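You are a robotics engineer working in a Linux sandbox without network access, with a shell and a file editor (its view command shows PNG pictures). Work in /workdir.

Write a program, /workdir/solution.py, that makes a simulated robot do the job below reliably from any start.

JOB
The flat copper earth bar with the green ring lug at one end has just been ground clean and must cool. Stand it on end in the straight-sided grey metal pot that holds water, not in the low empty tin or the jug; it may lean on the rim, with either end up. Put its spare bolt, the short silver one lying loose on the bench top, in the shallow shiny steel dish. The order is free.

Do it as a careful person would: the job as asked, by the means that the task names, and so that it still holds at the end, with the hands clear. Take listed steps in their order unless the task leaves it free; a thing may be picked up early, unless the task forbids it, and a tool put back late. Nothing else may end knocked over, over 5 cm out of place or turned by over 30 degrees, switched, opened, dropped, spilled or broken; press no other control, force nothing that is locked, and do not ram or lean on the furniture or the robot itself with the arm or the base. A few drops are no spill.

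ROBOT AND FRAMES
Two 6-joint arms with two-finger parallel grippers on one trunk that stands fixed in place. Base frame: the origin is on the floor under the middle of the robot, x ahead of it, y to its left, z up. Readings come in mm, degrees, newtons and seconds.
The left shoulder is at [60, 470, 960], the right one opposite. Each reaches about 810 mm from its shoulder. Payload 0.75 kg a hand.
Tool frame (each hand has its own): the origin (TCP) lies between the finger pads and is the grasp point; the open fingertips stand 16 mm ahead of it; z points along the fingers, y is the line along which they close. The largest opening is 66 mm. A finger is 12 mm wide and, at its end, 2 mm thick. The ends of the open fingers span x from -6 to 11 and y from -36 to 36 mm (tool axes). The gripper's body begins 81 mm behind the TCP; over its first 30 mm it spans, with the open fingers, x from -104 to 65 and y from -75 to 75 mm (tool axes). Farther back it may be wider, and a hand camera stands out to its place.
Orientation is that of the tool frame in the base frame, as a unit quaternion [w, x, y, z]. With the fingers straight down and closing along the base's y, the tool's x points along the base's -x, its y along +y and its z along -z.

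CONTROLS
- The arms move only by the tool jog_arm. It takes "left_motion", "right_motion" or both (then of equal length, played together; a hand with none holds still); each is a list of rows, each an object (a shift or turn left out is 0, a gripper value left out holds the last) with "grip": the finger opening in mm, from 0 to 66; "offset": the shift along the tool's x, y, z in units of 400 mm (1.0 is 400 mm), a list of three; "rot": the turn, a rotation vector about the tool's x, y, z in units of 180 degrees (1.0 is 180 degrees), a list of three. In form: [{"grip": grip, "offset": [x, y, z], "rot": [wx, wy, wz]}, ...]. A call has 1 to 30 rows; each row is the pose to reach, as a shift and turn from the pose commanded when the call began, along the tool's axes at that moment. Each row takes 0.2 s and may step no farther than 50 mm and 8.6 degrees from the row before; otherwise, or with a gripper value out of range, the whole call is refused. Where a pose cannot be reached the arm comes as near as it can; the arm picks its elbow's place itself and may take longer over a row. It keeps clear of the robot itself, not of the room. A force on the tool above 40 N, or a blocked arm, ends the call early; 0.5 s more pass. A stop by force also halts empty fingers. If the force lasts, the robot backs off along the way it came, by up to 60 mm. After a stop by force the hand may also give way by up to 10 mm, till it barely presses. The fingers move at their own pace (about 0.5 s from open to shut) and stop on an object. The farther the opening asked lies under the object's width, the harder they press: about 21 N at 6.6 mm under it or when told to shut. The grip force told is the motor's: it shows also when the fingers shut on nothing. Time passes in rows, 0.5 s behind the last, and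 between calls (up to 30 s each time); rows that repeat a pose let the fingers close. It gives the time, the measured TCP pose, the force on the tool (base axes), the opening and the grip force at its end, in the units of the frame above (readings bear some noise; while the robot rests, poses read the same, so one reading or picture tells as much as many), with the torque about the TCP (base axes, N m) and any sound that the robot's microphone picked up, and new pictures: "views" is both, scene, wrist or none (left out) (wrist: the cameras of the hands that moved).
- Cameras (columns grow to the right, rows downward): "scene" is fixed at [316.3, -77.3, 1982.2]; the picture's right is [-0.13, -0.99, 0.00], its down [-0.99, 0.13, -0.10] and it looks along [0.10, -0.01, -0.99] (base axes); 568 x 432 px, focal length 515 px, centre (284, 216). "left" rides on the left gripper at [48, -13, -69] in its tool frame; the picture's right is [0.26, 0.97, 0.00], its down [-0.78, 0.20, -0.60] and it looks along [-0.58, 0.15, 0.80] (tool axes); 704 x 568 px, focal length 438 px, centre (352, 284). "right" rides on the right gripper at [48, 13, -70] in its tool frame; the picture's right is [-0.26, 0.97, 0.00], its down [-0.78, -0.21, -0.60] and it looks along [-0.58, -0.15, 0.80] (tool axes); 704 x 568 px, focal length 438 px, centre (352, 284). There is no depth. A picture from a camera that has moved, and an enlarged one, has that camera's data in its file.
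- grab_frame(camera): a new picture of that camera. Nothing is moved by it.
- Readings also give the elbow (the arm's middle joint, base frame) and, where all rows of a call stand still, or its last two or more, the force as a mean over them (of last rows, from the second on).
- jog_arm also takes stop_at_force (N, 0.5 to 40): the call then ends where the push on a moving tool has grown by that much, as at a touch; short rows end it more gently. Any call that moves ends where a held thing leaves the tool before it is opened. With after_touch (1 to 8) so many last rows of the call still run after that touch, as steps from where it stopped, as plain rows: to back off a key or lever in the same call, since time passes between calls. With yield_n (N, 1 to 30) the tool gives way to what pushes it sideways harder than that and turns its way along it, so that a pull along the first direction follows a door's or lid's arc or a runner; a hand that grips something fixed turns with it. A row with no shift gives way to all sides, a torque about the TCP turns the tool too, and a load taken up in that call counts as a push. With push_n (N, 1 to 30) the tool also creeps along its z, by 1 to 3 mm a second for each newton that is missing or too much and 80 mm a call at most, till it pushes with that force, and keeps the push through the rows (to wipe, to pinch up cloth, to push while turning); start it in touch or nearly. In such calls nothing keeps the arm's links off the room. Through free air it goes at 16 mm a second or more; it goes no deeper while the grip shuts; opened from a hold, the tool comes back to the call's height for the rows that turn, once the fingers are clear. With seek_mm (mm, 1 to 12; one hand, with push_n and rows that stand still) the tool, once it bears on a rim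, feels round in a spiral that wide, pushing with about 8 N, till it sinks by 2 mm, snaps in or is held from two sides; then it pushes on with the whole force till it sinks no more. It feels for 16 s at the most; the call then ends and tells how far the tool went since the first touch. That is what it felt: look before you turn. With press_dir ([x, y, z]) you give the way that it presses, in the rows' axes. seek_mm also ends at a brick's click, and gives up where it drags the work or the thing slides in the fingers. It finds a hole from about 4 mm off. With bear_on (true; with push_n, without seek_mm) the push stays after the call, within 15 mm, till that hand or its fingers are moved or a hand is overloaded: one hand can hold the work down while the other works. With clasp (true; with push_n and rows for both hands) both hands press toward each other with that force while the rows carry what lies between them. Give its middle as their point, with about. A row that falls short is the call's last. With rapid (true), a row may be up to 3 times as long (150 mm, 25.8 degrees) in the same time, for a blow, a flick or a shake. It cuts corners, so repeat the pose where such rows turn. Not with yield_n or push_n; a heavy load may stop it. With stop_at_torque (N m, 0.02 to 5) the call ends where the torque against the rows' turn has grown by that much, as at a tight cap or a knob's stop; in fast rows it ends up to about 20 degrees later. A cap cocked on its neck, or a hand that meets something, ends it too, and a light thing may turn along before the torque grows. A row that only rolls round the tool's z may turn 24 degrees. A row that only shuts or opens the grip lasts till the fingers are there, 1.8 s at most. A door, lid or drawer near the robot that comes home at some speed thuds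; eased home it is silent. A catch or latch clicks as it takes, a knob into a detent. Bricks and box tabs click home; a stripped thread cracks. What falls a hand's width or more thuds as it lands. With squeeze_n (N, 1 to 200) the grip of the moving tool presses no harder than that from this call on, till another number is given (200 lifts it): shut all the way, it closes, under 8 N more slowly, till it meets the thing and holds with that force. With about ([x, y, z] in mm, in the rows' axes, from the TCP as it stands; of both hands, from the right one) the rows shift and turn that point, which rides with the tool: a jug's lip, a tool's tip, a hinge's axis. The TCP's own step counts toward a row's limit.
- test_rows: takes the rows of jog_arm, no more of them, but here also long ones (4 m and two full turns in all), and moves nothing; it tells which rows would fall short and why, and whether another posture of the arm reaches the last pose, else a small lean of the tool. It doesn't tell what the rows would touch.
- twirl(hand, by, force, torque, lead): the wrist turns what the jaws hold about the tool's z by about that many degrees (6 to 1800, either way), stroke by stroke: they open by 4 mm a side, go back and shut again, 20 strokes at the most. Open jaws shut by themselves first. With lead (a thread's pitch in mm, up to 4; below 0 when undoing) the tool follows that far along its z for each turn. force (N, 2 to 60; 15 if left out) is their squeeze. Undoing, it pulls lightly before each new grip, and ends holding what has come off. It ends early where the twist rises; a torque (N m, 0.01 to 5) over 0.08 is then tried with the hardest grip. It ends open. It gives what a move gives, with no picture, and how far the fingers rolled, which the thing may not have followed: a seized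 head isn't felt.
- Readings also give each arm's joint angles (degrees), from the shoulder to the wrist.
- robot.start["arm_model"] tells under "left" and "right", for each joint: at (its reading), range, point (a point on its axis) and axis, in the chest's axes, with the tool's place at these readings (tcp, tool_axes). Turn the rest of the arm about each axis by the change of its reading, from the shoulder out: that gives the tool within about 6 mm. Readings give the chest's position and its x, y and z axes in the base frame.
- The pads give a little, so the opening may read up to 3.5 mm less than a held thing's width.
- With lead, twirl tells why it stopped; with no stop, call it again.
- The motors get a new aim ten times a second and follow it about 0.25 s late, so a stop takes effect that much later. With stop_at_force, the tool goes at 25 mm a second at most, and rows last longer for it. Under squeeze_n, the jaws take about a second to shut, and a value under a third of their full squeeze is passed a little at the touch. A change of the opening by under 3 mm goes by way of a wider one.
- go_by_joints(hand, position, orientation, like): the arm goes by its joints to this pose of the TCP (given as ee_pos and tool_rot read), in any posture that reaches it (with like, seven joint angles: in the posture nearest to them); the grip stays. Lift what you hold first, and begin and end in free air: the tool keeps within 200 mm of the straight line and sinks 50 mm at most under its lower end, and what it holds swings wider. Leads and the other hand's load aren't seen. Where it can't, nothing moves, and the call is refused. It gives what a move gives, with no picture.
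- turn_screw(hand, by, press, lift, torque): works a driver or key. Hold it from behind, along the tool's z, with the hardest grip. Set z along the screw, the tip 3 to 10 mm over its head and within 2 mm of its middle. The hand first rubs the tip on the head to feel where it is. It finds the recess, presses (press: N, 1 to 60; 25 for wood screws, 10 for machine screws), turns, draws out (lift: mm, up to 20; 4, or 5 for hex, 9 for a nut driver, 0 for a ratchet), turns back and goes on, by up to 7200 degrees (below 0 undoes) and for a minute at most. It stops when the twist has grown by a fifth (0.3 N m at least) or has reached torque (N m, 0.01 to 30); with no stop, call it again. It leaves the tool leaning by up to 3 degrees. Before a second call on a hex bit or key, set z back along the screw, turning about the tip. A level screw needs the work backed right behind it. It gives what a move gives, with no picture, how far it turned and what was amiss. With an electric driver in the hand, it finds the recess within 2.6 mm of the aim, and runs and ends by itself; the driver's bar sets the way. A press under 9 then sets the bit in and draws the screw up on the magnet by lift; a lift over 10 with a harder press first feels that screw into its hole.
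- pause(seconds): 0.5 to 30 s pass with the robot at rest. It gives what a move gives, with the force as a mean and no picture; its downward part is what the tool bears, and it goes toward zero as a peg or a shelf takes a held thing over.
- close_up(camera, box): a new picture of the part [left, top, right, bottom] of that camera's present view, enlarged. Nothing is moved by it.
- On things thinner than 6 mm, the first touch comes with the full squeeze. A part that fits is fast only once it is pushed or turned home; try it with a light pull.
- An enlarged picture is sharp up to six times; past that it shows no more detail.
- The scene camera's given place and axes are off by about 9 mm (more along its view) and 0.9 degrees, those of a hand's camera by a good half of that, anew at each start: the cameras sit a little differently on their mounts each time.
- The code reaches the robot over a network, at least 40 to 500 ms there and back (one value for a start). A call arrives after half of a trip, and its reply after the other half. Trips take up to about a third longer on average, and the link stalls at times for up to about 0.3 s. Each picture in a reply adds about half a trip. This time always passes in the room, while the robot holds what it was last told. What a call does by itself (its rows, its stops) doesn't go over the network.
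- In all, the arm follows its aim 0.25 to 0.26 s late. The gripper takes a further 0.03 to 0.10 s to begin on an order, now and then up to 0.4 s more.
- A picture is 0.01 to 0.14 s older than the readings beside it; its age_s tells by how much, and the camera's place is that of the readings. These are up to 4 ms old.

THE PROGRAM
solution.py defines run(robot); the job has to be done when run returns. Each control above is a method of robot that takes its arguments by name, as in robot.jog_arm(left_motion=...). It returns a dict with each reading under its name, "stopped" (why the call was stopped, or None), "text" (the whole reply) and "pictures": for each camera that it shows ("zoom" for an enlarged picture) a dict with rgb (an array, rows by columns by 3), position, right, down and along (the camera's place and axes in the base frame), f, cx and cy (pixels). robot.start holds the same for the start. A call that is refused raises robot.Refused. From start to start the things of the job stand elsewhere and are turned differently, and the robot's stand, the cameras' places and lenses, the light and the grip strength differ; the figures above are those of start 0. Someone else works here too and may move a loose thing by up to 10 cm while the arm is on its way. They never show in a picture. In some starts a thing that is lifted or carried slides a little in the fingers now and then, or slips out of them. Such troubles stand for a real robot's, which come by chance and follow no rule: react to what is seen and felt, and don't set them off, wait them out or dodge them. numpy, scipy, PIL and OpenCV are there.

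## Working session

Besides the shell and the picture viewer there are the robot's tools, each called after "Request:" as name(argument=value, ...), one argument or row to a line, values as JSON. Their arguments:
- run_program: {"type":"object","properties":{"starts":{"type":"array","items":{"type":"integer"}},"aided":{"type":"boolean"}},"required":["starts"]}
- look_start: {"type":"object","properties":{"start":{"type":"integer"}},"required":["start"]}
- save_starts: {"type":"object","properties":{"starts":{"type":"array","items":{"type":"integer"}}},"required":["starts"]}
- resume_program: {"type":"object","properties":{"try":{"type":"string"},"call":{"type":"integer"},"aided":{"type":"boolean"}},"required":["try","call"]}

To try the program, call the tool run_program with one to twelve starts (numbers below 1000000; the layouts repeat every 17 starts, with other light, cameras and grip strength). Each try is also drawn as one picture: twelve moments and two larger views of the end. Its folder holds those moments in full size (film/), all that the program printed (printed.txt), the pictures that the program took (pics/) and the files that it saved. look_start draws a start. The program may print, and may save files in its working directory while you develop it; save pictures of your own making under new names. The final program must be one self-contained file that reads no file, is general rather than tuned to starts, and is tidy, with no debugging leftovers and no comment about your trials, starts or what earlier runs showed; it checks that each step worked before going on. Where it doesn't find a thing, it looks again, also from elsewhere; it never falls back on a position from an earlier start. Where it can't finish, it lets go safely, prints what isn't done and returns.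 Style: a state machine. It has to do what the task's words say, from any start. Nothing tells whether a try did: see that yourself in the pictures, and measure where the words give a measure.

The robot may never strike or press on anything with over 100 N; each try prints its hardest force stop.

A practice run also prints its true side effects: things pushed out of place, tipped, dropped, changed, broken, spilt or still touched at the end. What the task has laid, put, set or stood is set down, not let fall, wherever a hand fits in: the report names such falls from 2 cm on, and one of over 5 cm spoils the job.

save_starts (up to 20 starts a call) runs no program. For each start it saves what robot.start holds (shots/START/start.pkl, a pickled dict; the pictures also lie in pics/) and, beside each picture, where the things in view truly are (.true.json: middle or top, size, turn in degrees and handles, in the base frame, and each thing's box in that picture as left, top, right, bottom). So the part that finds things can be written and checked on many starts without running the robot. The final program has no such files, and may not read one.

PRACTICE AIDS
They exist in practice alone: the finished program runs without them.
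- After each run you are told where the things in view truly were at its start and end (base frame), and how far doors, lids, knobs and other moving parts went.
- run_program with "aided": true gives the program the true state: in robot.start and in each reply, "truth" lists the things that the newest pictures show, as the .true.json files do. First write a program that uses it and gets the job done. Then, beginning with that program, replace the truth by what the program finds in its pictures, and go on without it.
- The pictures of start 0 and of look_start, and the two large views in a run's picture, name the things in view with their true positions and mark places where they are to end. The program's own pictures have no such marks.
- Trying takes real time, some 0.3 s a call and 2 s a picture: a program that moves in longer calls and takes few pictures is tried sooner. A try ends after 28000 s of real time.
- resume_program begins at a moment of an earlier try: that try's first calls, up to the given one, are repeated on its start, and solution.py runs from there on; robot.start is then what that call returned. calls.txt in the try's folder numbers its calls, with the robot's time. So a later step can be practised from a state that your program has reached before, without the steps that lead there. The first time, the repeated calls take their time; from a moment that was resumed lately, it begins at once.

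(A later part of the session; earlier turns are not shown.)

```bash
cd /workdir; ls; ls dev runs; cat dev/vis.py
```

```text
dev
pics
runs
shots
solution.py
start0
dev:
det.py
hand.py
k0.py
last.sh
mont.py
t_bar.py
t_fing.py
t_fing2.py
t_fing3.py
t_fing4.py
t_reg.py
t_reg2.py
t_zoom.py
vis.py
x1.py
x2.py
x3.py
x4.py
x5.py
x6.py
xlib.py

runs:
002_start2
003_start2
003_start5
004_start2
005_start2
006_start2
007_start13
007_start5
008_start17
008_start18
008_start19
008_start20
008_start21
008_start22
008_start23
008_start24
008_start25
import numpy as np, cv2
from scipy.optimize import least_squares
from scipy.spatial.transform import Rotation as Rot

def rotvec(v): return Rot.from_rotvec(v).as_matrix()

class View:
    def __init__(self, pic):
        self.rgb = np.ascontiguousarray(pic["rgb"][..., :3])
        self.pos = np.array(pic["position"], float)
        u, _, vt = np.linalg.svd(np.column_stack([pic["right"], pic["down"], pic["along"]]))
        self.rot = u @ vt
        self.f, self.centre = float(pic["f"]), np.array([pic["cx"], pic["cy"]], float) - 0.5
        self.size = np.array(self.rgb.shape[1::-1])

    def moved(self, pos, rot):
        other = object.__new__(View); other.__dict__.update(self.__dict__)
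        other.pos, other.rot = np.array(pos), np.array(rot)
        return other

    def project(self, points):
        local = (np.asarray(points, float) - self.pos) @ self.rot
        return self.centre + self.f * local[..., :2] / np.maximum(local[..., 2:], 1e-3)

    def rays(self, pixels):
        flat = (np.asarray(pixels, float) - self.centre) / self.f
        return np.concatenate([flat, np.ones_like(flat[..., :1])], -1) @ self.rot.T

    def on_plane(self, pixels, z):
        rays = self.rays(pixels)
        return self.pos + rays * ((z - self.pos[2]) / np.minimum(rays[..., 2:], -1e-3))

    def flatten(self, grid, z, image=None):
        """The picture as it lies on the level plane z, and where it is valid."""
        image = self.rgb if image is None else image
        points = grid.points(z)
        pixels = self.project(points).astype(np.float32)
        valid = np.all((pixels >= 0) & (pixels <= self.size - 1), -1)
        shrink = grid.step * self.f / max(np.linalg.norm(points[valid].mean(0) - self.pos), 1) if valid.any() else 1
        if shrink > 1.2:
            image = cv2.GaussianBlur(image, (0, 0), 0.4 * shrink)
        return cv2.remap(image, pixels[..., 0], pixels[..., 1], cv2.INTER_LINEAR, borderMode=cv2.BORDER_REPLICATE), valid

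class Grid:
    def __init__(self, low, high, step):
        self.low, self.step = np.array(low[:2], float), step
        self.shape = tuple(np.ceil((np.array(high[:2]) - self.low) / step).astype(int)[::-1])
    def points(self, z):
        rows, cols = np.indices(self.shape)
        return np.dstack([self.low[0] + cols * self.step, self.low[1] + rows * self.step, np.full(self.shape, float(z))])
    def to_xy(self, pixels): return self.low + np.asarray(pixels, float) * self.step
    def to_px(self, xy): return (np.asarray(xy, float)[..., :2] - self.low) / self.step

def disc(r): return cv2.getStructuringElement(cv2.MORPH_ELLIPSE,(2*int(r)+1,2*int(r)+1))

def bright_mask(view):
    red = cv2.GaussianBlur(view.rgb[..., 0], (0, 0), 1.0)
    dark = (red < 0.42 * np.percentile(red, 85)).astype(np.uint8)
    dark = cv2.morphologyEx(dark, cv2.MORPH_OPEN, disc(5))
    return 1 - cv2.dilate(dark, disc(4))

def grain(view, grid, z, fine, coarse):
    rgb, valid = view.flatten(grid, z)
    keep, _ = view.flatten(grid, z, bright_mask(view).astype(np.float32))
    valid = (valid & (keep > 0.9)).astype(np.float32)
    level = np.log(rgb.astype(np.float32).mean(2) + 8) * valid
    blur = lambda a, s: cv2.GaussianBlur(a, (0, 0), s / grid.step)
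    band = (blur(level, fine) / (blur(valid, fine) + 1e-4) - blur(level, coarse) / (blur(valid, coarse) + 1e-4)) * valid
    power = np.sqrt(blur(band * band, 1.5*coarse) / (blur(valid, 1.5*coarse) + 1e-4) + 1e-4)
    return np.tanh(band / power / 1.5).astype(np.float32), valid

def match_patches(seen, seen_ok, ref, ref_ok, half, reach, stride):
    out = []
    ref = cv2.copyMakeBorder(ref, reach, reach, reach, reach, cv2.BORDER_CONSTANT)
    for r in range(half, seen.shape[0] - half, stride):
        for c in range(half, seen.shape[1] - half, stride):
            box = np.s_[r - half:r + half + 1, c - half:c + half + 1]
            if seen_ok[box].mean() < 0.75 or ref_ok[box].mean() < 0.3: continue
            area = ref[r - half:r + half + 2 * reach + 1, c - half:c + half + 2 * reach + 1]
            score = cv2.matchTemplate(area, seen[box], cv2.TM_CCOEFF_NORMED)
            _, best, _, (x, y) = cv2.minMaxLoc(score)
            if best < 0.4 or min(x, y) == 0 or max(x, y) == 2 * reach: continue
            dx = 0.5 * (score[y, x + 1] - score[y, x - 1]) / max(2 * best - score[y, x + 1] - score[y, x - 1], 1e-6)
            dy = 0.5 * (score[y + 1, x] - score[y - 1, x]) / max(2 * best - score[y + 1, x] - score[y - 1, x], 1e-6)
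            out.append([c, r, c + x - reach + dx, r + y - reach + dy, best])
    return np.array(out).reshape(-1, 5)



def footprint(view, z):
    """Corners of the part of the level z that the view shows clearly and from near by."""
    rows, cols = np.nonzero(bright_mask(view)[::8, ::8])
    points = view.on_plane(np.c_[cols, rows] * 8, z)[:, :2]
    away = np.linalg.norm(points - view.pos[:2], axis=1)
    height = view.pos[2] - z
    points = points[away < min(2.5 * height + 40, height + 170)]
    return (points.min(0), points.max(0)) if len(points) > 100 else None

def register(view, refs, z, rough=True, debug=None):
    k = np.clip((view.pos[2] - z) / 200, 0.5, 1.3)
    stages = ((2.5, 14, 32, 70 if rough else 30, 6), (1.5, 9, 24, 12, 2.5), (1.0, 6, 18, 5, 1.0))
    cur = view; info = []
    for step, coarse, half, reach, tol in stages:
        step, coarse, half, reach, tol = k * step, k * coarse, k * half, k * reach, k * tol
        box = footprint(cur, z)
        if box is None: return None, info
        grid = Grid(box[0] - reach, box[1] + reach, step)
        seen, seen_ok = grain(cur, grid, z, step, coarse)
        ref, ref_ok = np.zeros_like(seen), np.zeros_like(seen)
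        for other in refs:
            g, ok = grain(other, grid, z, step, coarse)
            ref, ref_ok = np.where(ok > 0, g, ref), np.maximum(ref_ok, ok)
        stride = max(int(np.sqrt(seen_ok.sum() / 300)), int(0.4 * half / step))
        m = match_patches(seen, seen_ok, ref, ref_ok, int(half / step), int(reach / step), stride)
        if debug is not None: debug.append((seen,ref,m))
        if len(m) < 12: return None, info + [len(m)]
        here, there = grid.to_xy(m[:, :2]), grid.to_xy(m[:, 2:4])
        pixels = cur.project(np.c_[here, np.full(len(m), z)])
        _, good = cv2.estimateAffinePartial2D(here, there, method=cv2.RANSAC, ransacReprojThreshold=1.5 * tol + 1)
        good = good.ravel() > 0
        def pose(x): return view.moved(view.pos + x[:3], rotvec(x[3:]) @ view.rot)
        def miss(x): return pose(x).on_plane(pixels, z)[:, :2] - there
        x = np.r_[cur.pos - view.pos, Rot.from_matrix(cur.rot @ view.rot.T).as_rotvec()]
        for _ in range(3):
            x = least_squares(lambda x: np.r_[miss(x)[good].ravel() / (0.5 * tol), x[:3] / 20, x[3:] / 0.06], x, loss='cauchy', x_scale=[1,1,1,.005,.005,.005]).x
            err = np.linalg.norm(miss(x), axis=1); good = err < 1.5 * tol
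        cur = pose(x); info.append((len(m), int(good.sum()), round(float(np.median(err)), 2)))
        if good.sum() < 12: return None, info
    return cur, info
```

```bash
cd /workdir; cat dev/det.py; cat dev/hand.py; cat dev/x6.py; cat dev/mont.py dev/last.sh
```

```text
from scipy.ndimage import map_coordinates
from scipy.optimize import minimize
BENCH_Z=860.0
def along(yaw): return np.array([np.cos(yaw), np.sin(yaw), 0.0])
def sample(image, pixels):
    return map_coordinates(image, [pixels[..., 1], pixels[..., 0]], order=1, mode="nearest")

class Top:
    """A view laid flat on one level, its colours told as differences from the wood around."""
    def __init__(self, view, grid, z):
        self.view, self.grid, self.z = view, grid, z
        rgb, self.valid = view.flatten(grid, z)
        self.rgb=rgb
        logs = np.log(rgb.astype(np.float32) + 10)
        self.light = logs.mean(2)
        tint = np.dstack([logs[..., 0] - logs[..., 1], logs[..., 1] - logs[..., 2]])
        self.lit = self.valid & (view.flatten(grid, z, bright_mask(view))[0] > 0)
        warm = self.lit & (tint.sum(2) >= np.percentile(tint.sum(2)[self.lit], 25)) if self.lit.any() else self.lit
        wood = np.median(tint[warm], 0) if warm.any() else np.zeros(2)
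        weight = (np.exp(-((tint - wood) ** 2).sum(2) / 0.08 ** 2) * self.lit).astype(np.float32) + 1e-6
        tint -= self.smooth(tint * weight[..., None], 35) / self.smooth(weight, 35)[..., None]
        self.red, self.yellow = tint[..., 0] * self.valid, tint[..., 1] * self.valid
        self.bright = self.light - self.smooth(self.light * weight, 35) / self.smooth(weight, 35)
    def smooth(self, image, mm):
        sigma = mm / self.grid.step
        if sigma < 6: return cv2.GaussianBlur(image, (0, 0), sigma)
        size = image.shape[1::-1]
        small = cv2.resize(image, tuple(max(int(s * 3 / sigma),2) for s in size), interpolation=cv2.INTER_AREA)
        return cv2.resize(cv2.GaussianBlur(small, (0, 0), 3), size, interpolation=cv2.INTER_LINEAR)
    def ring_mean(self, image, inner, outer):
        n = int(outer / self.grid.step) + 1
        radius = np.hypot(*np.mgrid[-n:n + 1, -n:n + 1]) * self.grid.step
        kernel = ((radius >= inner) & (radius <= outer)).astype(np.float32)
        return cv2.filter2D(image, -1, kernel / kernel.sum())
    def at(self, image, xy): return sample(image, self.grid.to_px(xy))
    def peaks(self, score, apart, least, most):
        top = (score >= cv2.dilate(score, disc(apart / self.grid.step))) & (score > least)
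        rows, cols = np.nonzero(top)
        order = np.argsort(-score[rows, cols])[:most]
        return [(self.grid.to_xy([cols[i], rows[i]]), float(score[rows[i], cols[i]])) for i in order]

def placed(shape, x, y, yaw):
    c, s = np.cos(yaw), np.sin(yaw)
    return np.stack([x + c * shape[..., 0] - s * shape[..., 1], y + s * shape[..., 0] + c * shape[..., 1]], -1)

def edge_contrast(top, points, normals, pose, gap):
    inner, outer = placed(points - gap * normals, *pose), placed(points + gap * normals, *pose)
    step = np.sqrt(sum((w * (top.at(c, inner) - top.at(c, outer))) ** 2 for c, w in ((top.red, 1), (top.yellow, 0.7), (top.bright, 0.3))))
    seen = top.at(top.lit.astype(np.float32), inner) * top.at(top.lit.astype(np.float32), outer)
    return np.tanh(step / 0.15) * seen, seen

def find_bar(view, low, high, step):
    top = Top(view, Grid(low, high, step), BENCH_Z + 4)
    green = np.clip(-top.red + np.minimum(top.yellow, 0), -0.1, 0.5) * top.lit
    score = top.ring_mean(green, 6, 12) - top.ring_mean(np.maximum(green,0), 15, 21)
    copper = np.clip(np.abs(top.red), 0, 0.2)*0.3+np.clip(top.red, 0, 0.2)*0.7
    found = []
    for ring, ringness in top.peaks(score, 15, 0.08, 6):
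        yaws = np.radians(np.arange(0, 360, 1.0))[:, None, None]
        strip = np.stack(np.meshgrid(np.arange(16, 156, 4.0), [-15, -5, 0, 5, 15]), -1)
        values = top.at(copper, placed(strip, *ring, yaws))
        contrast = (values[:, 1:4].mean(1) - values[:, [0, 4]].max(1)).mean(1)
        found.append((contrast.max() * ringness, ring, yaws.ravel()[contrast.argmax()], contrast.max(), ringness))
    if not found: return None
    _, ring, yaw, contrast, ringness = max(found, key=lambda f: f[0])
    if contrast<0.02: return None
    arc = np.radians(np.arange(70, 291, 15.0)); arc = np.c_[np.cos(arc), np.sin(arc)]
    run = np.arange(14, 158, 6.0)
    points = np.r_[12.5 * arc, np.c_[run, 0 * run + 9], np.c_[run, 0 * run - 9]]
    normals = np.r_[arc, [[0, 1]] * len(run), [[0, -1]] * len(run)]
    pose = np.r_[ring, yaw]; scale = np.array([1, 1, 0.01])
    for gap in (3, 1.5):
        r = minimize(lambda d: -edge_contrast(top, points, normals, pose + d * scale, max(gap,step*0.8))[0].mean(), np.zeros(3), method="Nelder-Mead",
                     options=dict(initial_simplex=np.r_[np.zeros((1, 3)), 1.5*np.eye(3)], xatol=0.05, fatol=1e-4))
        pose = pose + r.x * scale
    c,seen=edge_contrast(top, points, normals, pose, 2)
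    return dict(ring=np.r_[pose[:2],BENCH_Z], yaw=pose[2], centre=np.r_[pose[:2],BENCH_Z]+73.5*along(pose[2]), contrast=contrast, ringness=ringness, edge=c.sum()/max(seen.sum(),1), seen=seen.mean())
import pickle
from collections import namedtuple
np.set_printoptions(precision=1,suppress=True,linewidth=170)
Pose = namedtuple("Pose", "p R")
UP = np.array([0.0, 0.0, 1.0])
DOWN_R = np.diag([-1.0, 1.0, -1.0])
LOG=[]
def turn_z(a): return rotvec([0, 0, a])
def tool_axes(heading, tilt): return turn_z(heading) @ rotvec([0, -tilt, 0]) @ DOWN_R
def wrap(a): return (a + np.pi) % (2 * np.pi) - np.pi
def log_rot(R): return Rot.from_matrix(R).as_rotvec()
def split(R):
    q = Rot.from_matrix(R @ DOWN_R.T).as_quat()
    heading = 2 * np.arctan2(q[2], q[3])
    return heading, log_rot(turn_z(-heading) @ R @ DOWN_R.T)

def finger_outline(opening):
    segs = []
    for s in (-1, 1):
        corners = np.array([[14.2, 13.2, -10], [9.0, 1.8, 16], [9.0, -0.5, 16], [-0.7, -0.5, 16], [-10.6, 2.3, -12]])
        corners[:, 1] = s * (corners[:, 1] + opening / 2)
        for i, n in ((0, 14), (2, 8), (3, 14)):
            a, b = (corners[i], corners[i + 1])[::-s]
            t = np.linspace(0.1, 0.9, n)[:, None]
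            segs.append(np.stack([a + t * (b - a), a + (t + 0.01) * (b - a)], 1))
    return np.concatenate(segs)

def fit_mount(view, opening):
    outline = finger_outline(opening)
    level = np.log(view.rgb[..., 0].astype(np.float32) + 10)
    def score(shifts, image, gap):
        u = view.project(outline[None] - np.atleast_2d(shifts)[:, None, None])
        t = u[:, :, 1] - u[:, :, 0]
        n = t[..., ::-1] * [1, -1] / np.linalg.norm(t, axis=-1, keepdims=True)
        outer, inner = sample(image, u[:, :, 0] + gap * n), sample(image, u[:, :, 0] - gap * n)
        return (np.clip(outer - inner, -0.5, 1.0) - np.clip(inner - 4.6, 0, 1)).mean(1)
    steps = np.arange(-15, 15.1, 1.5)
    shifts = np.stack(np.meshgrid(steps, steps, np.arange(-15, 19, 3.0)), -1).reshape(-1, 3)
    best = shifts[score(shifts, cv2.GaussianBlur(level, (0, 0), 2), 5).argmax()]
    for gap in (2.5, 1.0):
        image = cv2.GaussianBlur(np.exp(level), (0, 0), gap * 0.8); image=np.log(image) if gap>2 else image/100+3.5
        r = minimize(lambda x: -score(x, image, gap)[0], best, method="Nelder-Mead", options=dict(initial_simplex=best + np.r_[np.zeros((1, 3)), np.eye(3)], xatol=0.03))
        best = r.x
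    return best, score(best, cv2.GaussianBlur(level, (0, 0), 1), 3)[0]

class Hand:
    def __init__(self, robot, side):
        self.robot, self.side = robot, side
        self.note(robot.start)
        self.order = self.read
        self.shift, self.twist, self.mount = np.zeros(3), np.eye(3), None
        self.shoulder = np.array(robot.start["arm_model"][side]["point"][1]) + robot.start["chest position"]
        self.known=False
    def note(self, reply, tag=''):
        w, x, y, z = reply[self.side + "_tool_rot"]
        self.read = Pose(np.array(reply[self.side + "_ee_pos"], float), Rot.from_quat([x, y, z, w]).as_matrix())
        self.opening = reply[self.side + "_grip_width"]
        self.reply = reply; LOG.append((tag,reply))
    @property
    def pose(self): return Pose(self.read.p + self.shift, self.twist @ self.read.R)
    def as_read(self, pose): return Pose(pose.p - self.shift, self.twist.T @ pose.R)
    def bearing(self, pose):
        heading, swing = split(pose.R)
        wrist = pose.p - 200 * pose.R[:, 2] - self.shoulder
        radial = np.arctan2(wrist[1], wrist[0])
        return radial + wrap(heading - radial), swing
    def path(self, a, b, step, turn):
        (h0, s0), (h1, s1) = self.bearing(a), self.bearing(b)
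        n = int(np.ceil(max(np.linalg.norm(b.p - a.p) / step, (abs(h1 - h0) + np.linalg.norm(s1 - s0)) / np.radians(turn), 1)))
        return [Pose(a.p + t * (b.p - a.p), turn_z(h0 + t * (h1 - h0)) @ rotvec(s0 + t * (s1 - s0)) @ DOWN_R) for t in np.arange(1, n + 1) / n]
    def play(self, poses, grip=None, tag='', **options):
        while poses:
            part, poses = poses[:30], poses[30:]
            rows = [{"offset": (self.order.R.T @ (q.p - self.order.p) / 400).tolist(), "rot": (log_rot(self.order.R.T @ q.R) / np.pi).tolist()} for q in part]
            if grip is not None: rows[0]["grip"] = float(grip)
            self.note(self.robot.jog_arm(**{self.side + "_motion": rows}, **options),tag)
            self.order = self.read if self.reply["stopped"] else part[-1]
            d=self.reply;k=self.side
            print(f"{tag:8s} t={d['time_s']:.0f} true={self.pose.p} lag={self.read.p-self.order.p} F={d[k+'_ft_force']} w={self.opening} gf={d[k+'_finger_force']} q={np.delete(d[k+'_joint angles'],2).round()}",[l[:200] for l in d['text'].split('\n') if not l.startswith(('left_','right_','time_s','chest')) and 'joints allow' not in l])
    def move(self, target, step=40, turn=8, **options):
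        self.play(self.path(self.order, self.as_read(target), step, turn), **options)
    def nudge(self, target, step=20, turn=5, **options):
        now = self.pose
        goal = Pose(self.order.p + target.p - now.p, self.twist.T @ target.R @ self.read.R.T @ self.order.R)
        self.play(self.path(self.order, goal, step, turn), **options)
    def look(self, refs):
        self.note(self.robot.grab_frame(camera=self.side) if self.side not in self.reply['pictures'] else self.reply,'look')
        given = View(self.reply["pictures"][self.side])
        local = given.moved(self.read.R.T @ (given.pos - self.read.p), self.read.R.T @ given.rot)
        if self.mount is None:
            self.mount, q = fit_mount(local, self.opening); print('mount', self.mount, round(q,2))
        local.pos = local.pos + self.mount
        now = self.pose
        guess = given.moved(now.p + now.R @ local.pos, now.R @ local.rot)
        view, info = register(guess, refs, BENCH_Z, not self.known)
        if view is None: print('  reg failed', info); return guess
        R = view.rot @ local.rot.T
        self.shift, self.twist = view.pos - R @ local.pos - self.read.p, R @ self.read.R.T
        self.known=True
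        print('  reg', self.shift, np.degrees(log_rot(self.twist)), info, 'pose',self.pose.p)
        return view
def zoom(robot, view, point, radius):
    centre = view.project(point); r = radius * view.f / ((point - view.pos) @ view.rot[:, 2])
    half=np.array([r*view.size[0]/view.size[1],r]); centre=np.clip(centre,half,view.size-half)
    box = np.r_[np.maximum(centre - half, 0), np.minimum(centre + half, view.size)]
    o=robot.close_up(camera="scene", box=[int(round(b)) for b in box]); LOG.append(('zoom',o))
    return View(o["pictures"]["zoom"])
def dump():
    pickle.dump(LOG,open('log.pkl','wb')); print(' '*1500)
def truth(d,name='copper earth bar'):
    t=[t for t in d.get('truth',[]) if t['name']==name]
    return {k:t[0][k] for k in('centre','yaw','tilt','foot_top_z')} if t else None
def run(robot):
    T={t['name']:np.array(t['centre']) for t in robot.start['truth']}
    LOG.append(('truth',robot.start['truth']))
    L,R=Hand(robot,'left'),Hand(robot,'right')
    L.move(Pose(np.array([280,490,1160.]),tool_axes(0,0)),tag='park')
    R.move(Pose(np.array([280,-490,1160.]),tool_axes(0,0)),tag='park')
    d=robot.grab_frame(camera='scene');LOG.append(('scene',d));sc=View(d['pictures']['scene'])
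    refs=[sc]+[zoom(robot,sc,T[n],r) for n,r in(('copper earth bar',160),('quench pot',160),('steel parts dish',160),('bolt',110))]
    R.move(Pose(T['bolt']*[1,1,0]+UP*1000,tool_axes(0.3,0)),tag='bolt',views='wrist');R.look(refs)
    R.move(Pose(T['steel parts dish']*[1,1,0]+UP*1010,tool_axes(0.5,0)),grip=10,tag='dish',views='wrist');R.look(refs)
    R.move(Pose(np.array([280,-490,1160.]),tool_axes(0,0)),tag='park')
    L.move(Pose(T['copper earth bar']*[1,1,0]+UP*1030,tool_axes(-0.3,0)),tag='bar',views='wrist');L.look(refs)
    L.move(Pose(T['quench pot']*[1,1,0]+UP*1130,tool_axes(-0.7,-0.1)),grip=18,tag='pot',views='wrist');L.look(refs)
    dump()
import sys
from PIL import Image
def mont(files,out,cols=3,w=560):
    ims=[Image.open(f).convert('RGB') for f in files]
    h=max(int(i.height*w/i.width) for i in ims); h=min(h,int(w*1.0))
    rows=(len(ims)+cols-1)//cols
    W=Image.new('RGB',(w*cols,h*rows))
    for k,i in enumerate(ims):
        s=min(w/i.width,h/i.height)
        W.paste(i.resize((int(i.width*s),int(i.height*s)),Image.LANCZOS),((k%cols)*w,(k//cols)*h))
    W.save(out)
if __name__=='__main__':
    mont(sys.argv[3:],'/tmp/v.png',int(sys.argv[1]),int(sys.argv[2]))
#!/bin/bash
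# last.sh START : folder of the newest run of a start
ls -d /workdir/runs/*_start$1 | tail -1
```

```bash
cd /workdir; cat dev/x5.py; cat dev/k0.py; python3 -c "
import pickle
s=pickle.load(open('shots/0/start.pkl','rb'))
print(s.keys()); print(s['arm_model']); print(s['text'])
"; cat shots/0/pics/*scene*.true.json | head -c 5000; ls shots/0 shots/0/pics
```

```text
PHI=30
def run(robot):
    H=Hand(robot,'left');sc=View(robot.start['pictures']['scene'])
    bar=find_bar(sc,[200,-650],[850,700],1.5)
    z=zoom(robot,sc,bar['centre'],160);refs=[sc,z]
    bar=find_bar(z,bar['centre']-130,bar['centre']+130,0.7);print(bar)
    yaw=bar['yaw']
    if along(yaw)@np.array([1,-.7,0])<0: yaw+=np.pi
    INSET=35 if bar['centre'][0]<500 else 46
    spot=bar['centre']-along(yaw)*(86-INSET)
    R=tool_axes(yaw,np.radians(PHI));TIP=np.array([9,0,16.])
    at=lambda h:Pose(spot+UP*h-R@TIP,R)
    H.move(Pose(spot+UP*150,tool_axes(yaw,0)),tag='over',views='wrist');H.look(refs)
    H.move(at(45),grip=36,tag='near',views='wrist');H.look(refs)
    H.nudge(at(14),tag='close',views='wrist');H.look(refs)
    H.nudge(at(6),tag='6',views='wrist');H.look(refs);print('off',H.pose.p-at(6).p)
    for i in range(12):
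        z0=H.read.p[2];H.play([Pose(H.order.p-UP*2,H.order.R)]*2,tag='step')
        print('     tip height',(H.pose.p+H.pose.R@TIP)[2]-860)
        if z0-H.read.p[2]<0.5: break

    H.play([H.order]*3,grip=0,tag='shut',squeeze_n=6)
    o=H.order
    for h in (50,90,125,160,190):
        H.play(H.path(H.order,Pose(o.p+UP*h,o.R),10,5),tag='lift',views='wrist');print(truth(H.reply))
    H.play([H.order]*3,grip=0,tag='hard',squeeze_n=200,views='wrist');print(truth(H.reply))
    H.move(Pose(spot+UP*220,tool_axes(yaw,np.radians(5))),step=20,turn=5,tag='turn',views='both');print(truth(H.reply))
    dump()
import pickle,json,numpy as np
np.set_printoptions(precision=2,suppress=True,linewidth=150)
def proj(p,X):
    d=np.asarray(X,float)-p['position']; z=d@p['along']
    return np.stack([p['cx']+p['f']*(d@p['right'])/z,p['cy']+p['f']*(d@p['down'])/z],-1)
for s in range(17):
    d=pickle.load(open(f'../shots/{s}/start.pkl','rb'))
    out=[]
    for cam,name,r0,r1,h in(('scene','quench pot',46,47,960),('scene','steel parts dish',62,74,902),('left','quench pot',46,47,960),('right','steel parts dish',62,74,902)):
        t=json.load(open(f'../shots/{s}/pics/000_{cam}.true.json'))
        th=[x for x in t['things'] if x['name']==name]
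        if not th or 'box' not in th[0]: out.append('-');continue
        th=th[0]; c=th['centre']; a=np.linspace(0,6.28,60)
        P=np.r_[np.c_[c[0]+r0*np.cos(a),c[1]+r0*np.sin(a),a*0+860],np.c_[c[0]+r1*np.cos(a),c[1]+r1*np.sin(a),a*0+h]]
        u=proj(d['pictures'][cam],P); b=np.r_[u.min(0),u.max(0)]
        out.append(str(np.round(np.array(th['box'])-b)))
    print(s,*out)
m=d['arm_model']['left']
P=np.array(m['point']);print(np.linalg.norm(P[3]-P[1]),np.linalg.norm(P[5]-P[3]),np.linalg.norm(np.array(m['tcp'])-P[5]))
dict_keys(['stopped', 'text', 'time_s', 'left_ee_pos', 'left_tool_rot', 'left_ft_force', 'left_torque', 'left_grip_width', 'left_finger_force', 'left_joint angles', 'left_elbow', 'right_ee_pos', 'right_tool_rot', 'right_ft_force', 'right_torque', 'right_grip_width', 'right_finger_force', 'right_joint angles', 'right_elbow', 'chest position', 'chest axes', 'pictures', 'arm_model'])
{'left': {'at': [59.82, 15.11, 0.0, 52.97, 0.0, 112.53, 59.64], 'range': [[-175.0, 175.0], [-104.0, 70.0], [0.0, 0.0], [2.0, 178.0], [-175.0, 175.0], [-105.0, 126.0], [-175.0, 175.0]], 'point': [[60.0, 470.0, -48.0], [60.0, 470.0, 0.0], [60.0, 470.0, 0.0], [128.2, 352.7, 274.1], [221.5, 192.3, 348.8], [268.1, 112.2, 386.1], [267.6, 113.1, 281.4]], 'axis': [[0.0, 0.0, -1.0], [0.8644, 0.5028, 0.0], [0.0, 0.0, 0.0], [0.8644, 0.5028, 0.0], [-0.4664, 0.8019, -0.3734], [0.8644, 0.5028, 0.0], [0.0053, -0.0091, 0.9999]], 'slides': [False, False, False, False, False, False, False], 'tcp': [267.1, 114.0, 186.4], 'tool_axes': [[-1.0, 0.0024, 0.0046], [0.0024, 1.0, 0.0091], [-0.0045, 0.0091, -0.9999]]}, 'right': {'at': [59.76, 13.7, 0.0, 55.05, 0.01, 112.01, 59.67], 'range': [[-175.0, 175.0], [-104.0, 70.0], [0.0, 0.0], [2.0, 178.0], [-175.0, 175.0], [-105.0, 126.0], [-175.0, 175.0]], 'point':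 [[60.0, -470.0, -48.1], [60.0, -470.0, 0.0], [60.0, -470.0, 0.0], [124.9, -358.6, 277.4], [218.8, -197.6, 349.8], [265.8, -117.1, 386.1], [265.0, -118.3, 281.3]], 'axis': [[0.0, 0.0, 1.0], [-0.8639, 0.5036, 0.0], [0.0, 0.0, 0.0], [-0.8639, 0.5036, 0.0], [0.4694, 0.8052, 0.3624], [-0.8639, 0.5036, 0.0002], [-0.0069, -0.0115, -0.9999]], 'slides': [False, False, False, False, False, False, False], 'tcp': [264.5, -119.4, 186.3], 'tool_axes': [[-1.0, -0.0008, 0.0061], [-0.0009, 0.9999, -0.0115], [-0.0061, -0.0115, -0.9999]]}}
time_s: 0.0
left_ee_pos: [267.0, 113.9, 1146.5]
left_tool_rot: [-0.003, 0.001, 1.0, 0.004]
left_ft_force: [0.8, 0.0, -0.4]
left_torque: [0.0, 0.05, 0.02]
left_grip_width: 66.2
left_finger_force: 0.0
left_joint angles: [59.8, 15.1, 0.0, 53.0, 0.0, 112.5, 59.6]
left_elbow: [125.6, 353.4, 1232.7]
right_ee_pos: [264.4, -119.4, 1146.3]
right_tool_rot: [-0.003, 0.0, 1.0, -0.006]
right_ft_force: [-0.5, -0.1, -0.7]
right_torque: [0.03, 0.0, 0.01]
right_grip_width: 66.0
right_finger_force: 0.0
right_joint angles: [59.8, 13.7, 0.0, 55.0, 0.0, 112.0, 59.7]
right_elbow: [128.8, -358.4, 1237.2]
chest position: [-0.0, 0.0, 960.1]
chest axes: [[1.0, 0.0, 0.0], [0.0, 1.0, 0.0], [0.0, 0.0, 1.0]]
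{"time_s": 0.0, "things": [{"name": "copper earth bar", "centre": [446.0, 260.0, 862.0], "size": [172.0, 25.0, 4.0], "yaw": -99.0, "tilt": 0, "foot_top_z": [860.0, 864.0], "box": [83, 228, 161, 240]}, {"name": "quench pot", "centre": [419.0, 110.0, 910.0], "size": [95.0, 93.0, 100.0], "yaw": 179.0, "tilt": 0, "foot_top_z": [860.0, 960.0], "box": [161, 209, 214, 257]}, {"name": "bolt", "centre": [558.0, -374.0, 868.0], "size": [55.0, 18.0, 16.0], "yaw": -58.0, "tilt": 1, "foot_top_z": [859.0, 876.0], "box": [392, 136, 414, 155]}, {"name": "steel parts dish", "centre": [450.0, -179.0, 881.0], "size": [150.0, 146.0, 42.0], "yaw": 133.0, "tilt": 0, "foot_top_z": [860.0, 902.0], "box": [289, 167, 360, 238]}]}shots/0:
pics
start.pkl

shots/0/pics:
000_left.json
000_left.png
000_left.true.json
000_right.json
000_right.png
000_right.true.json
000_scene.json
000_scene.png
000_scene.true.json
```

View /workdir/start0/pics/000_scene.png

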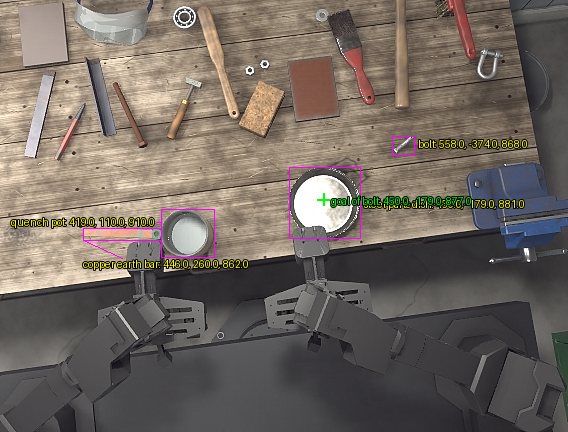

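```bash
cd /workdir/dev; cat > lib.py <<'E'
import pickle,glob,numpy as np,cv2
from PIL import Image
def load(run):
    return pickle.load(open(f'/workdir/runs/{run}/log.pkl','rb'))
def mont(ims,cols,w,out='/tmp/v.png',labels=None):
    h=max(int(i.shape[0]*w/i.shape[1]) for i in ims); h=min(h,int(w*1.3))
    rows=(len(ims)+cols-1)//cols
    W=np.zeros((h*rows,w*cols,3),np.uint8)
    for k,i in enumerate(ims):
        if i.ndim==2: i=np.dstack([i]*3)
        i=np.clip(i,0,255).astype(np.uint8)
        s=min(w/i.shape[1],h/i.shape[0])
        j=cv2.resize(i,(int(i.shape[1]*s),int(i.shape[0]*s)),interpolation=cv2.INTER_AREA if s<1 else cv2.INTER_CUBIC)
        if labels: cv2.putText(j,str(labels[k]),(3,14),0,0.5,(255,255,0),1)
        W[(k//cols)*h:(k//cols)*h+j.shape[0],(k%cols)*w:(k%cols)*w+j.shape[1]]=j[...,:3]
    Image.fromarray(W).save(out)
E
python3 -c "
from lib import *
ims=[]
for s in range(17,26):
    L=load(f'008_start{s}')
    ims.append([r for t,r in L if t=='scene'][0]['pictures']['scene']['rgb'][:330])
mont(ims,3,568,labels=list(range(17,26)))
ims=[]
for s in range(17,26):
    L=load(f'008_start{s}')
    ims+= [r['pictures']['zoom']['rgb'] for t,r in L if t=='zoom'][1:]
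mont(ims,6,300,out='/tmp/v2.png')
"
```

```text
(no output)
```

View /tmp/v.png

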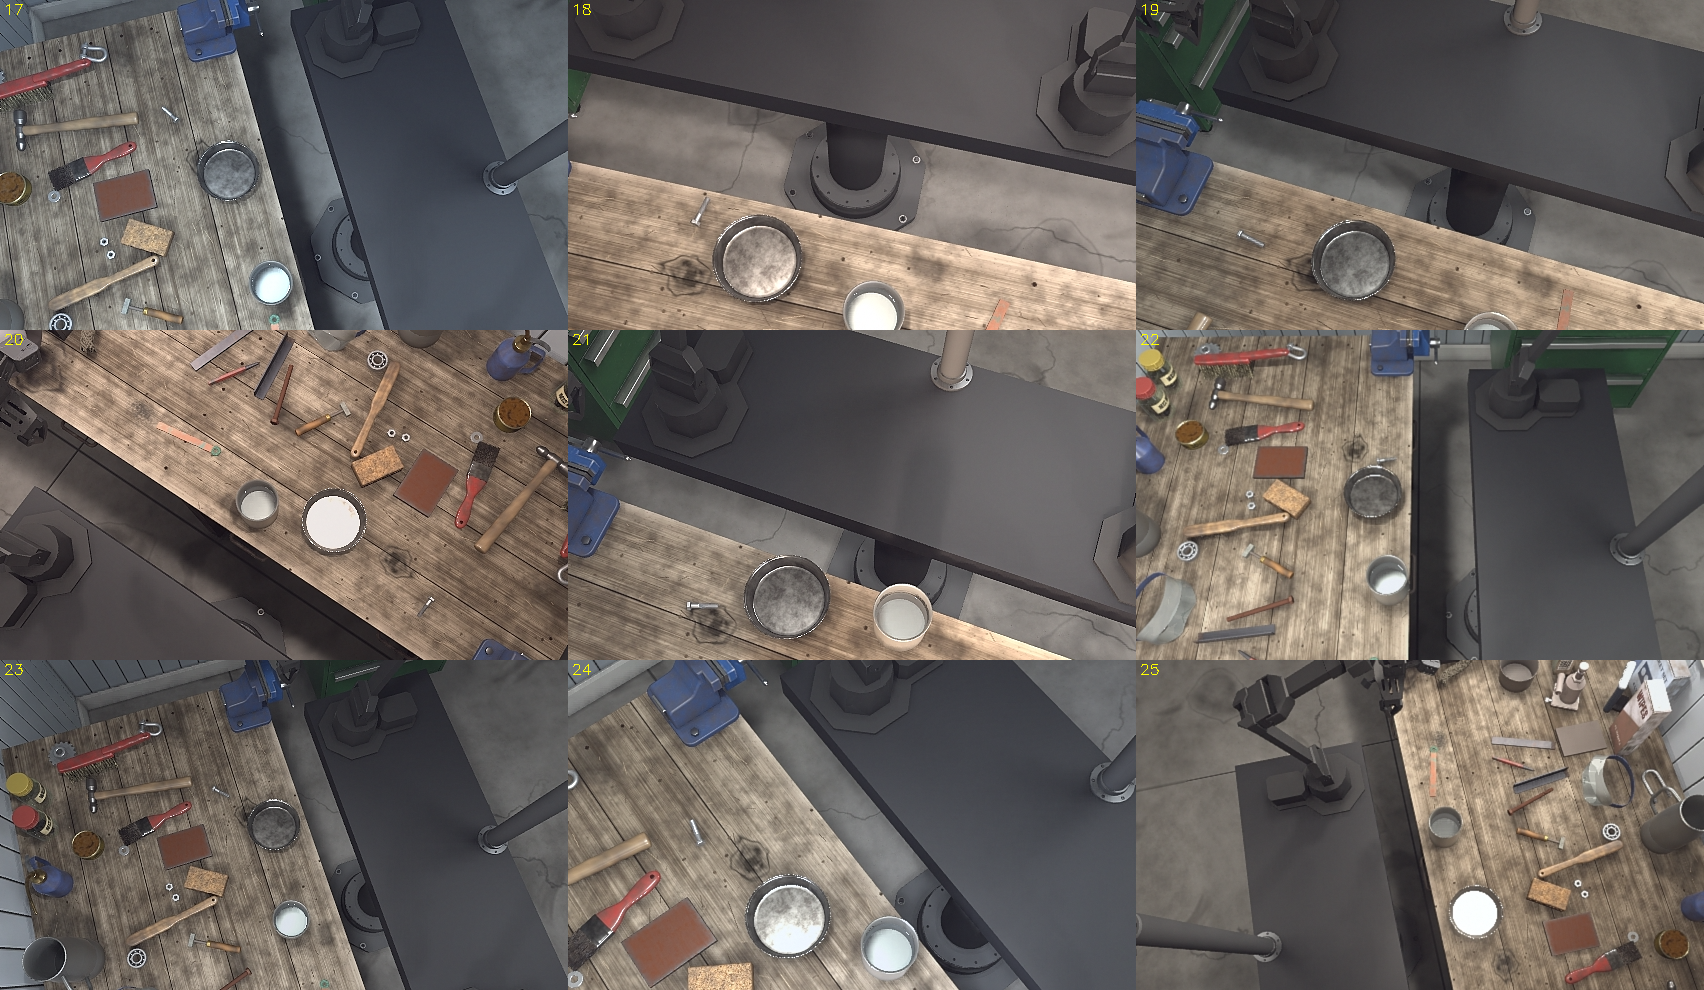

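View /tmp/v2.png

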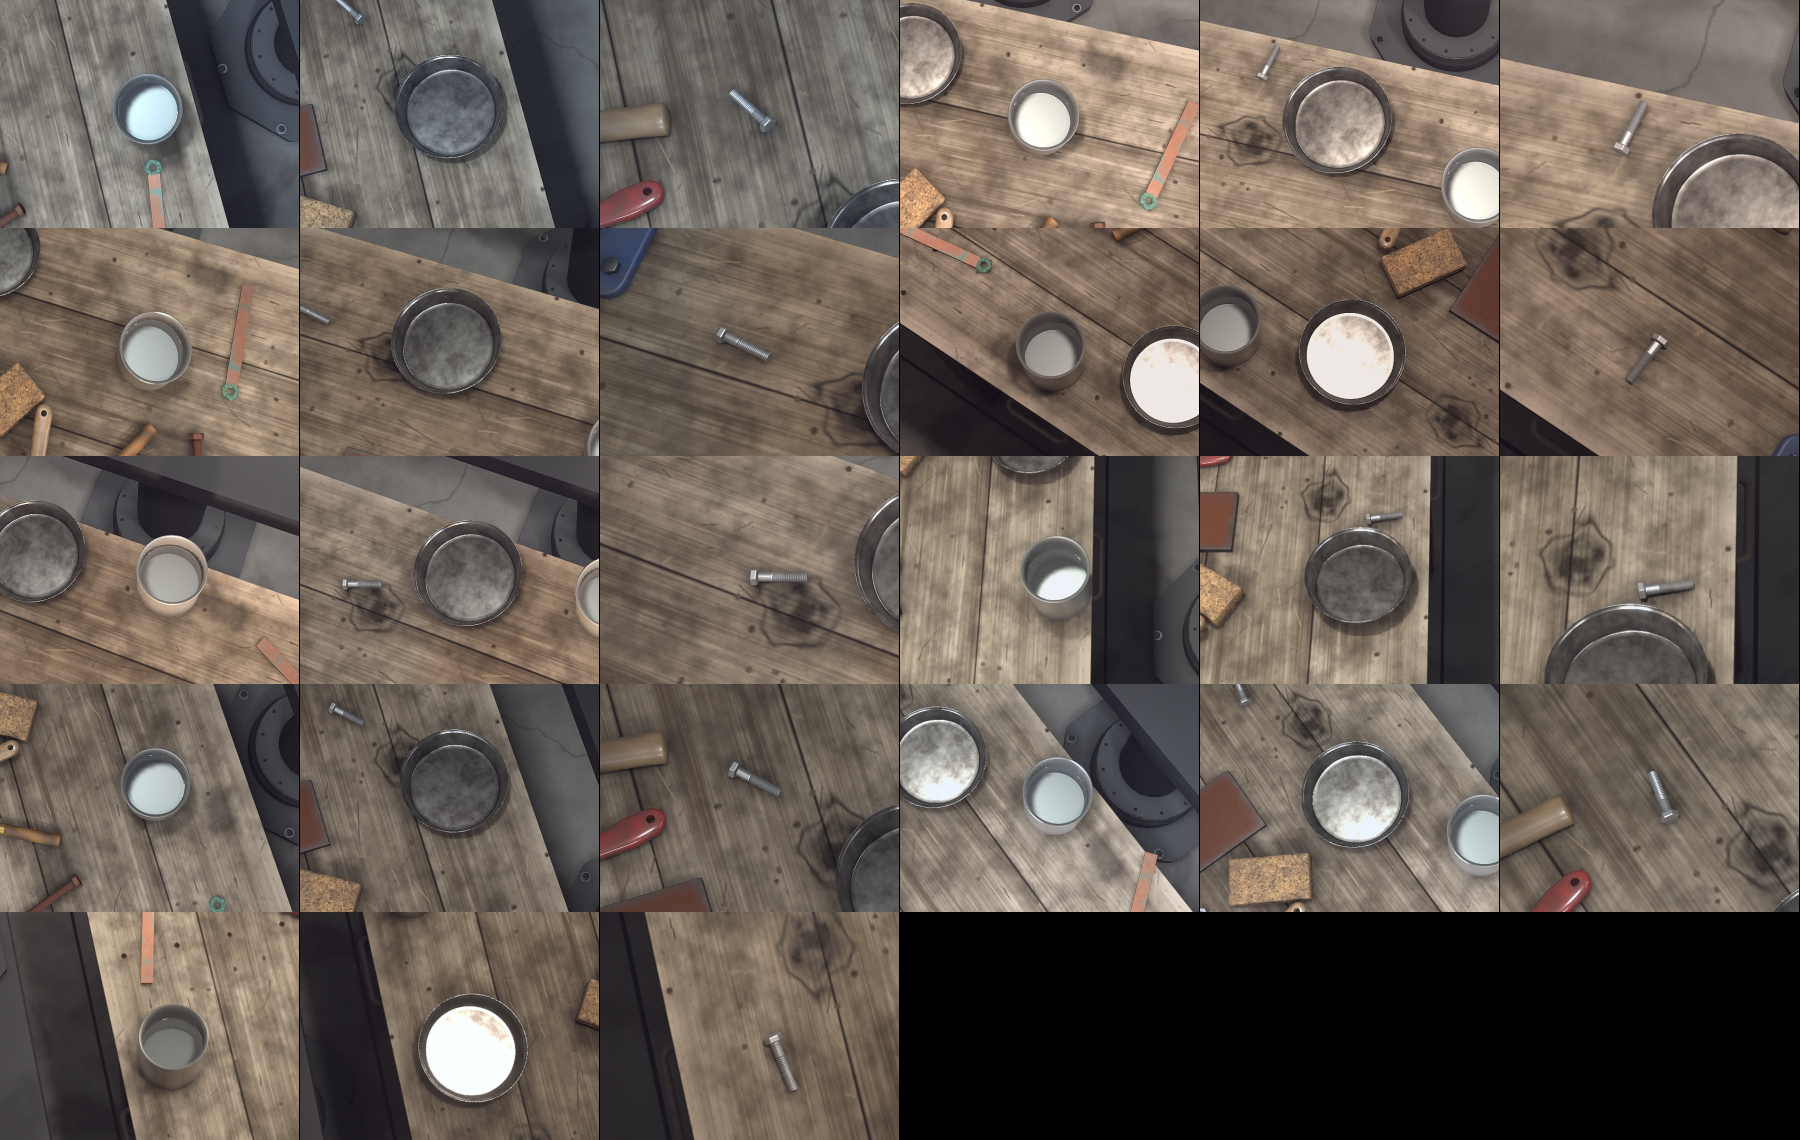

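```bash
cd /workdir/dev; python3 -c "
from lib import *
ims=[]
for s in range(17,26):
    L=load(f'008_start{s}')
    for tag,cam in (('bolt','right'),('dish','right'),('bar','left'),('pot','left')):
        ims.append([r for t,r in L if t==tag and cam in r['pictures']][-1]['pictures'][cam]['rgb'])
mont(ims[:24],6,320)
"
```

```text
(no output)
```

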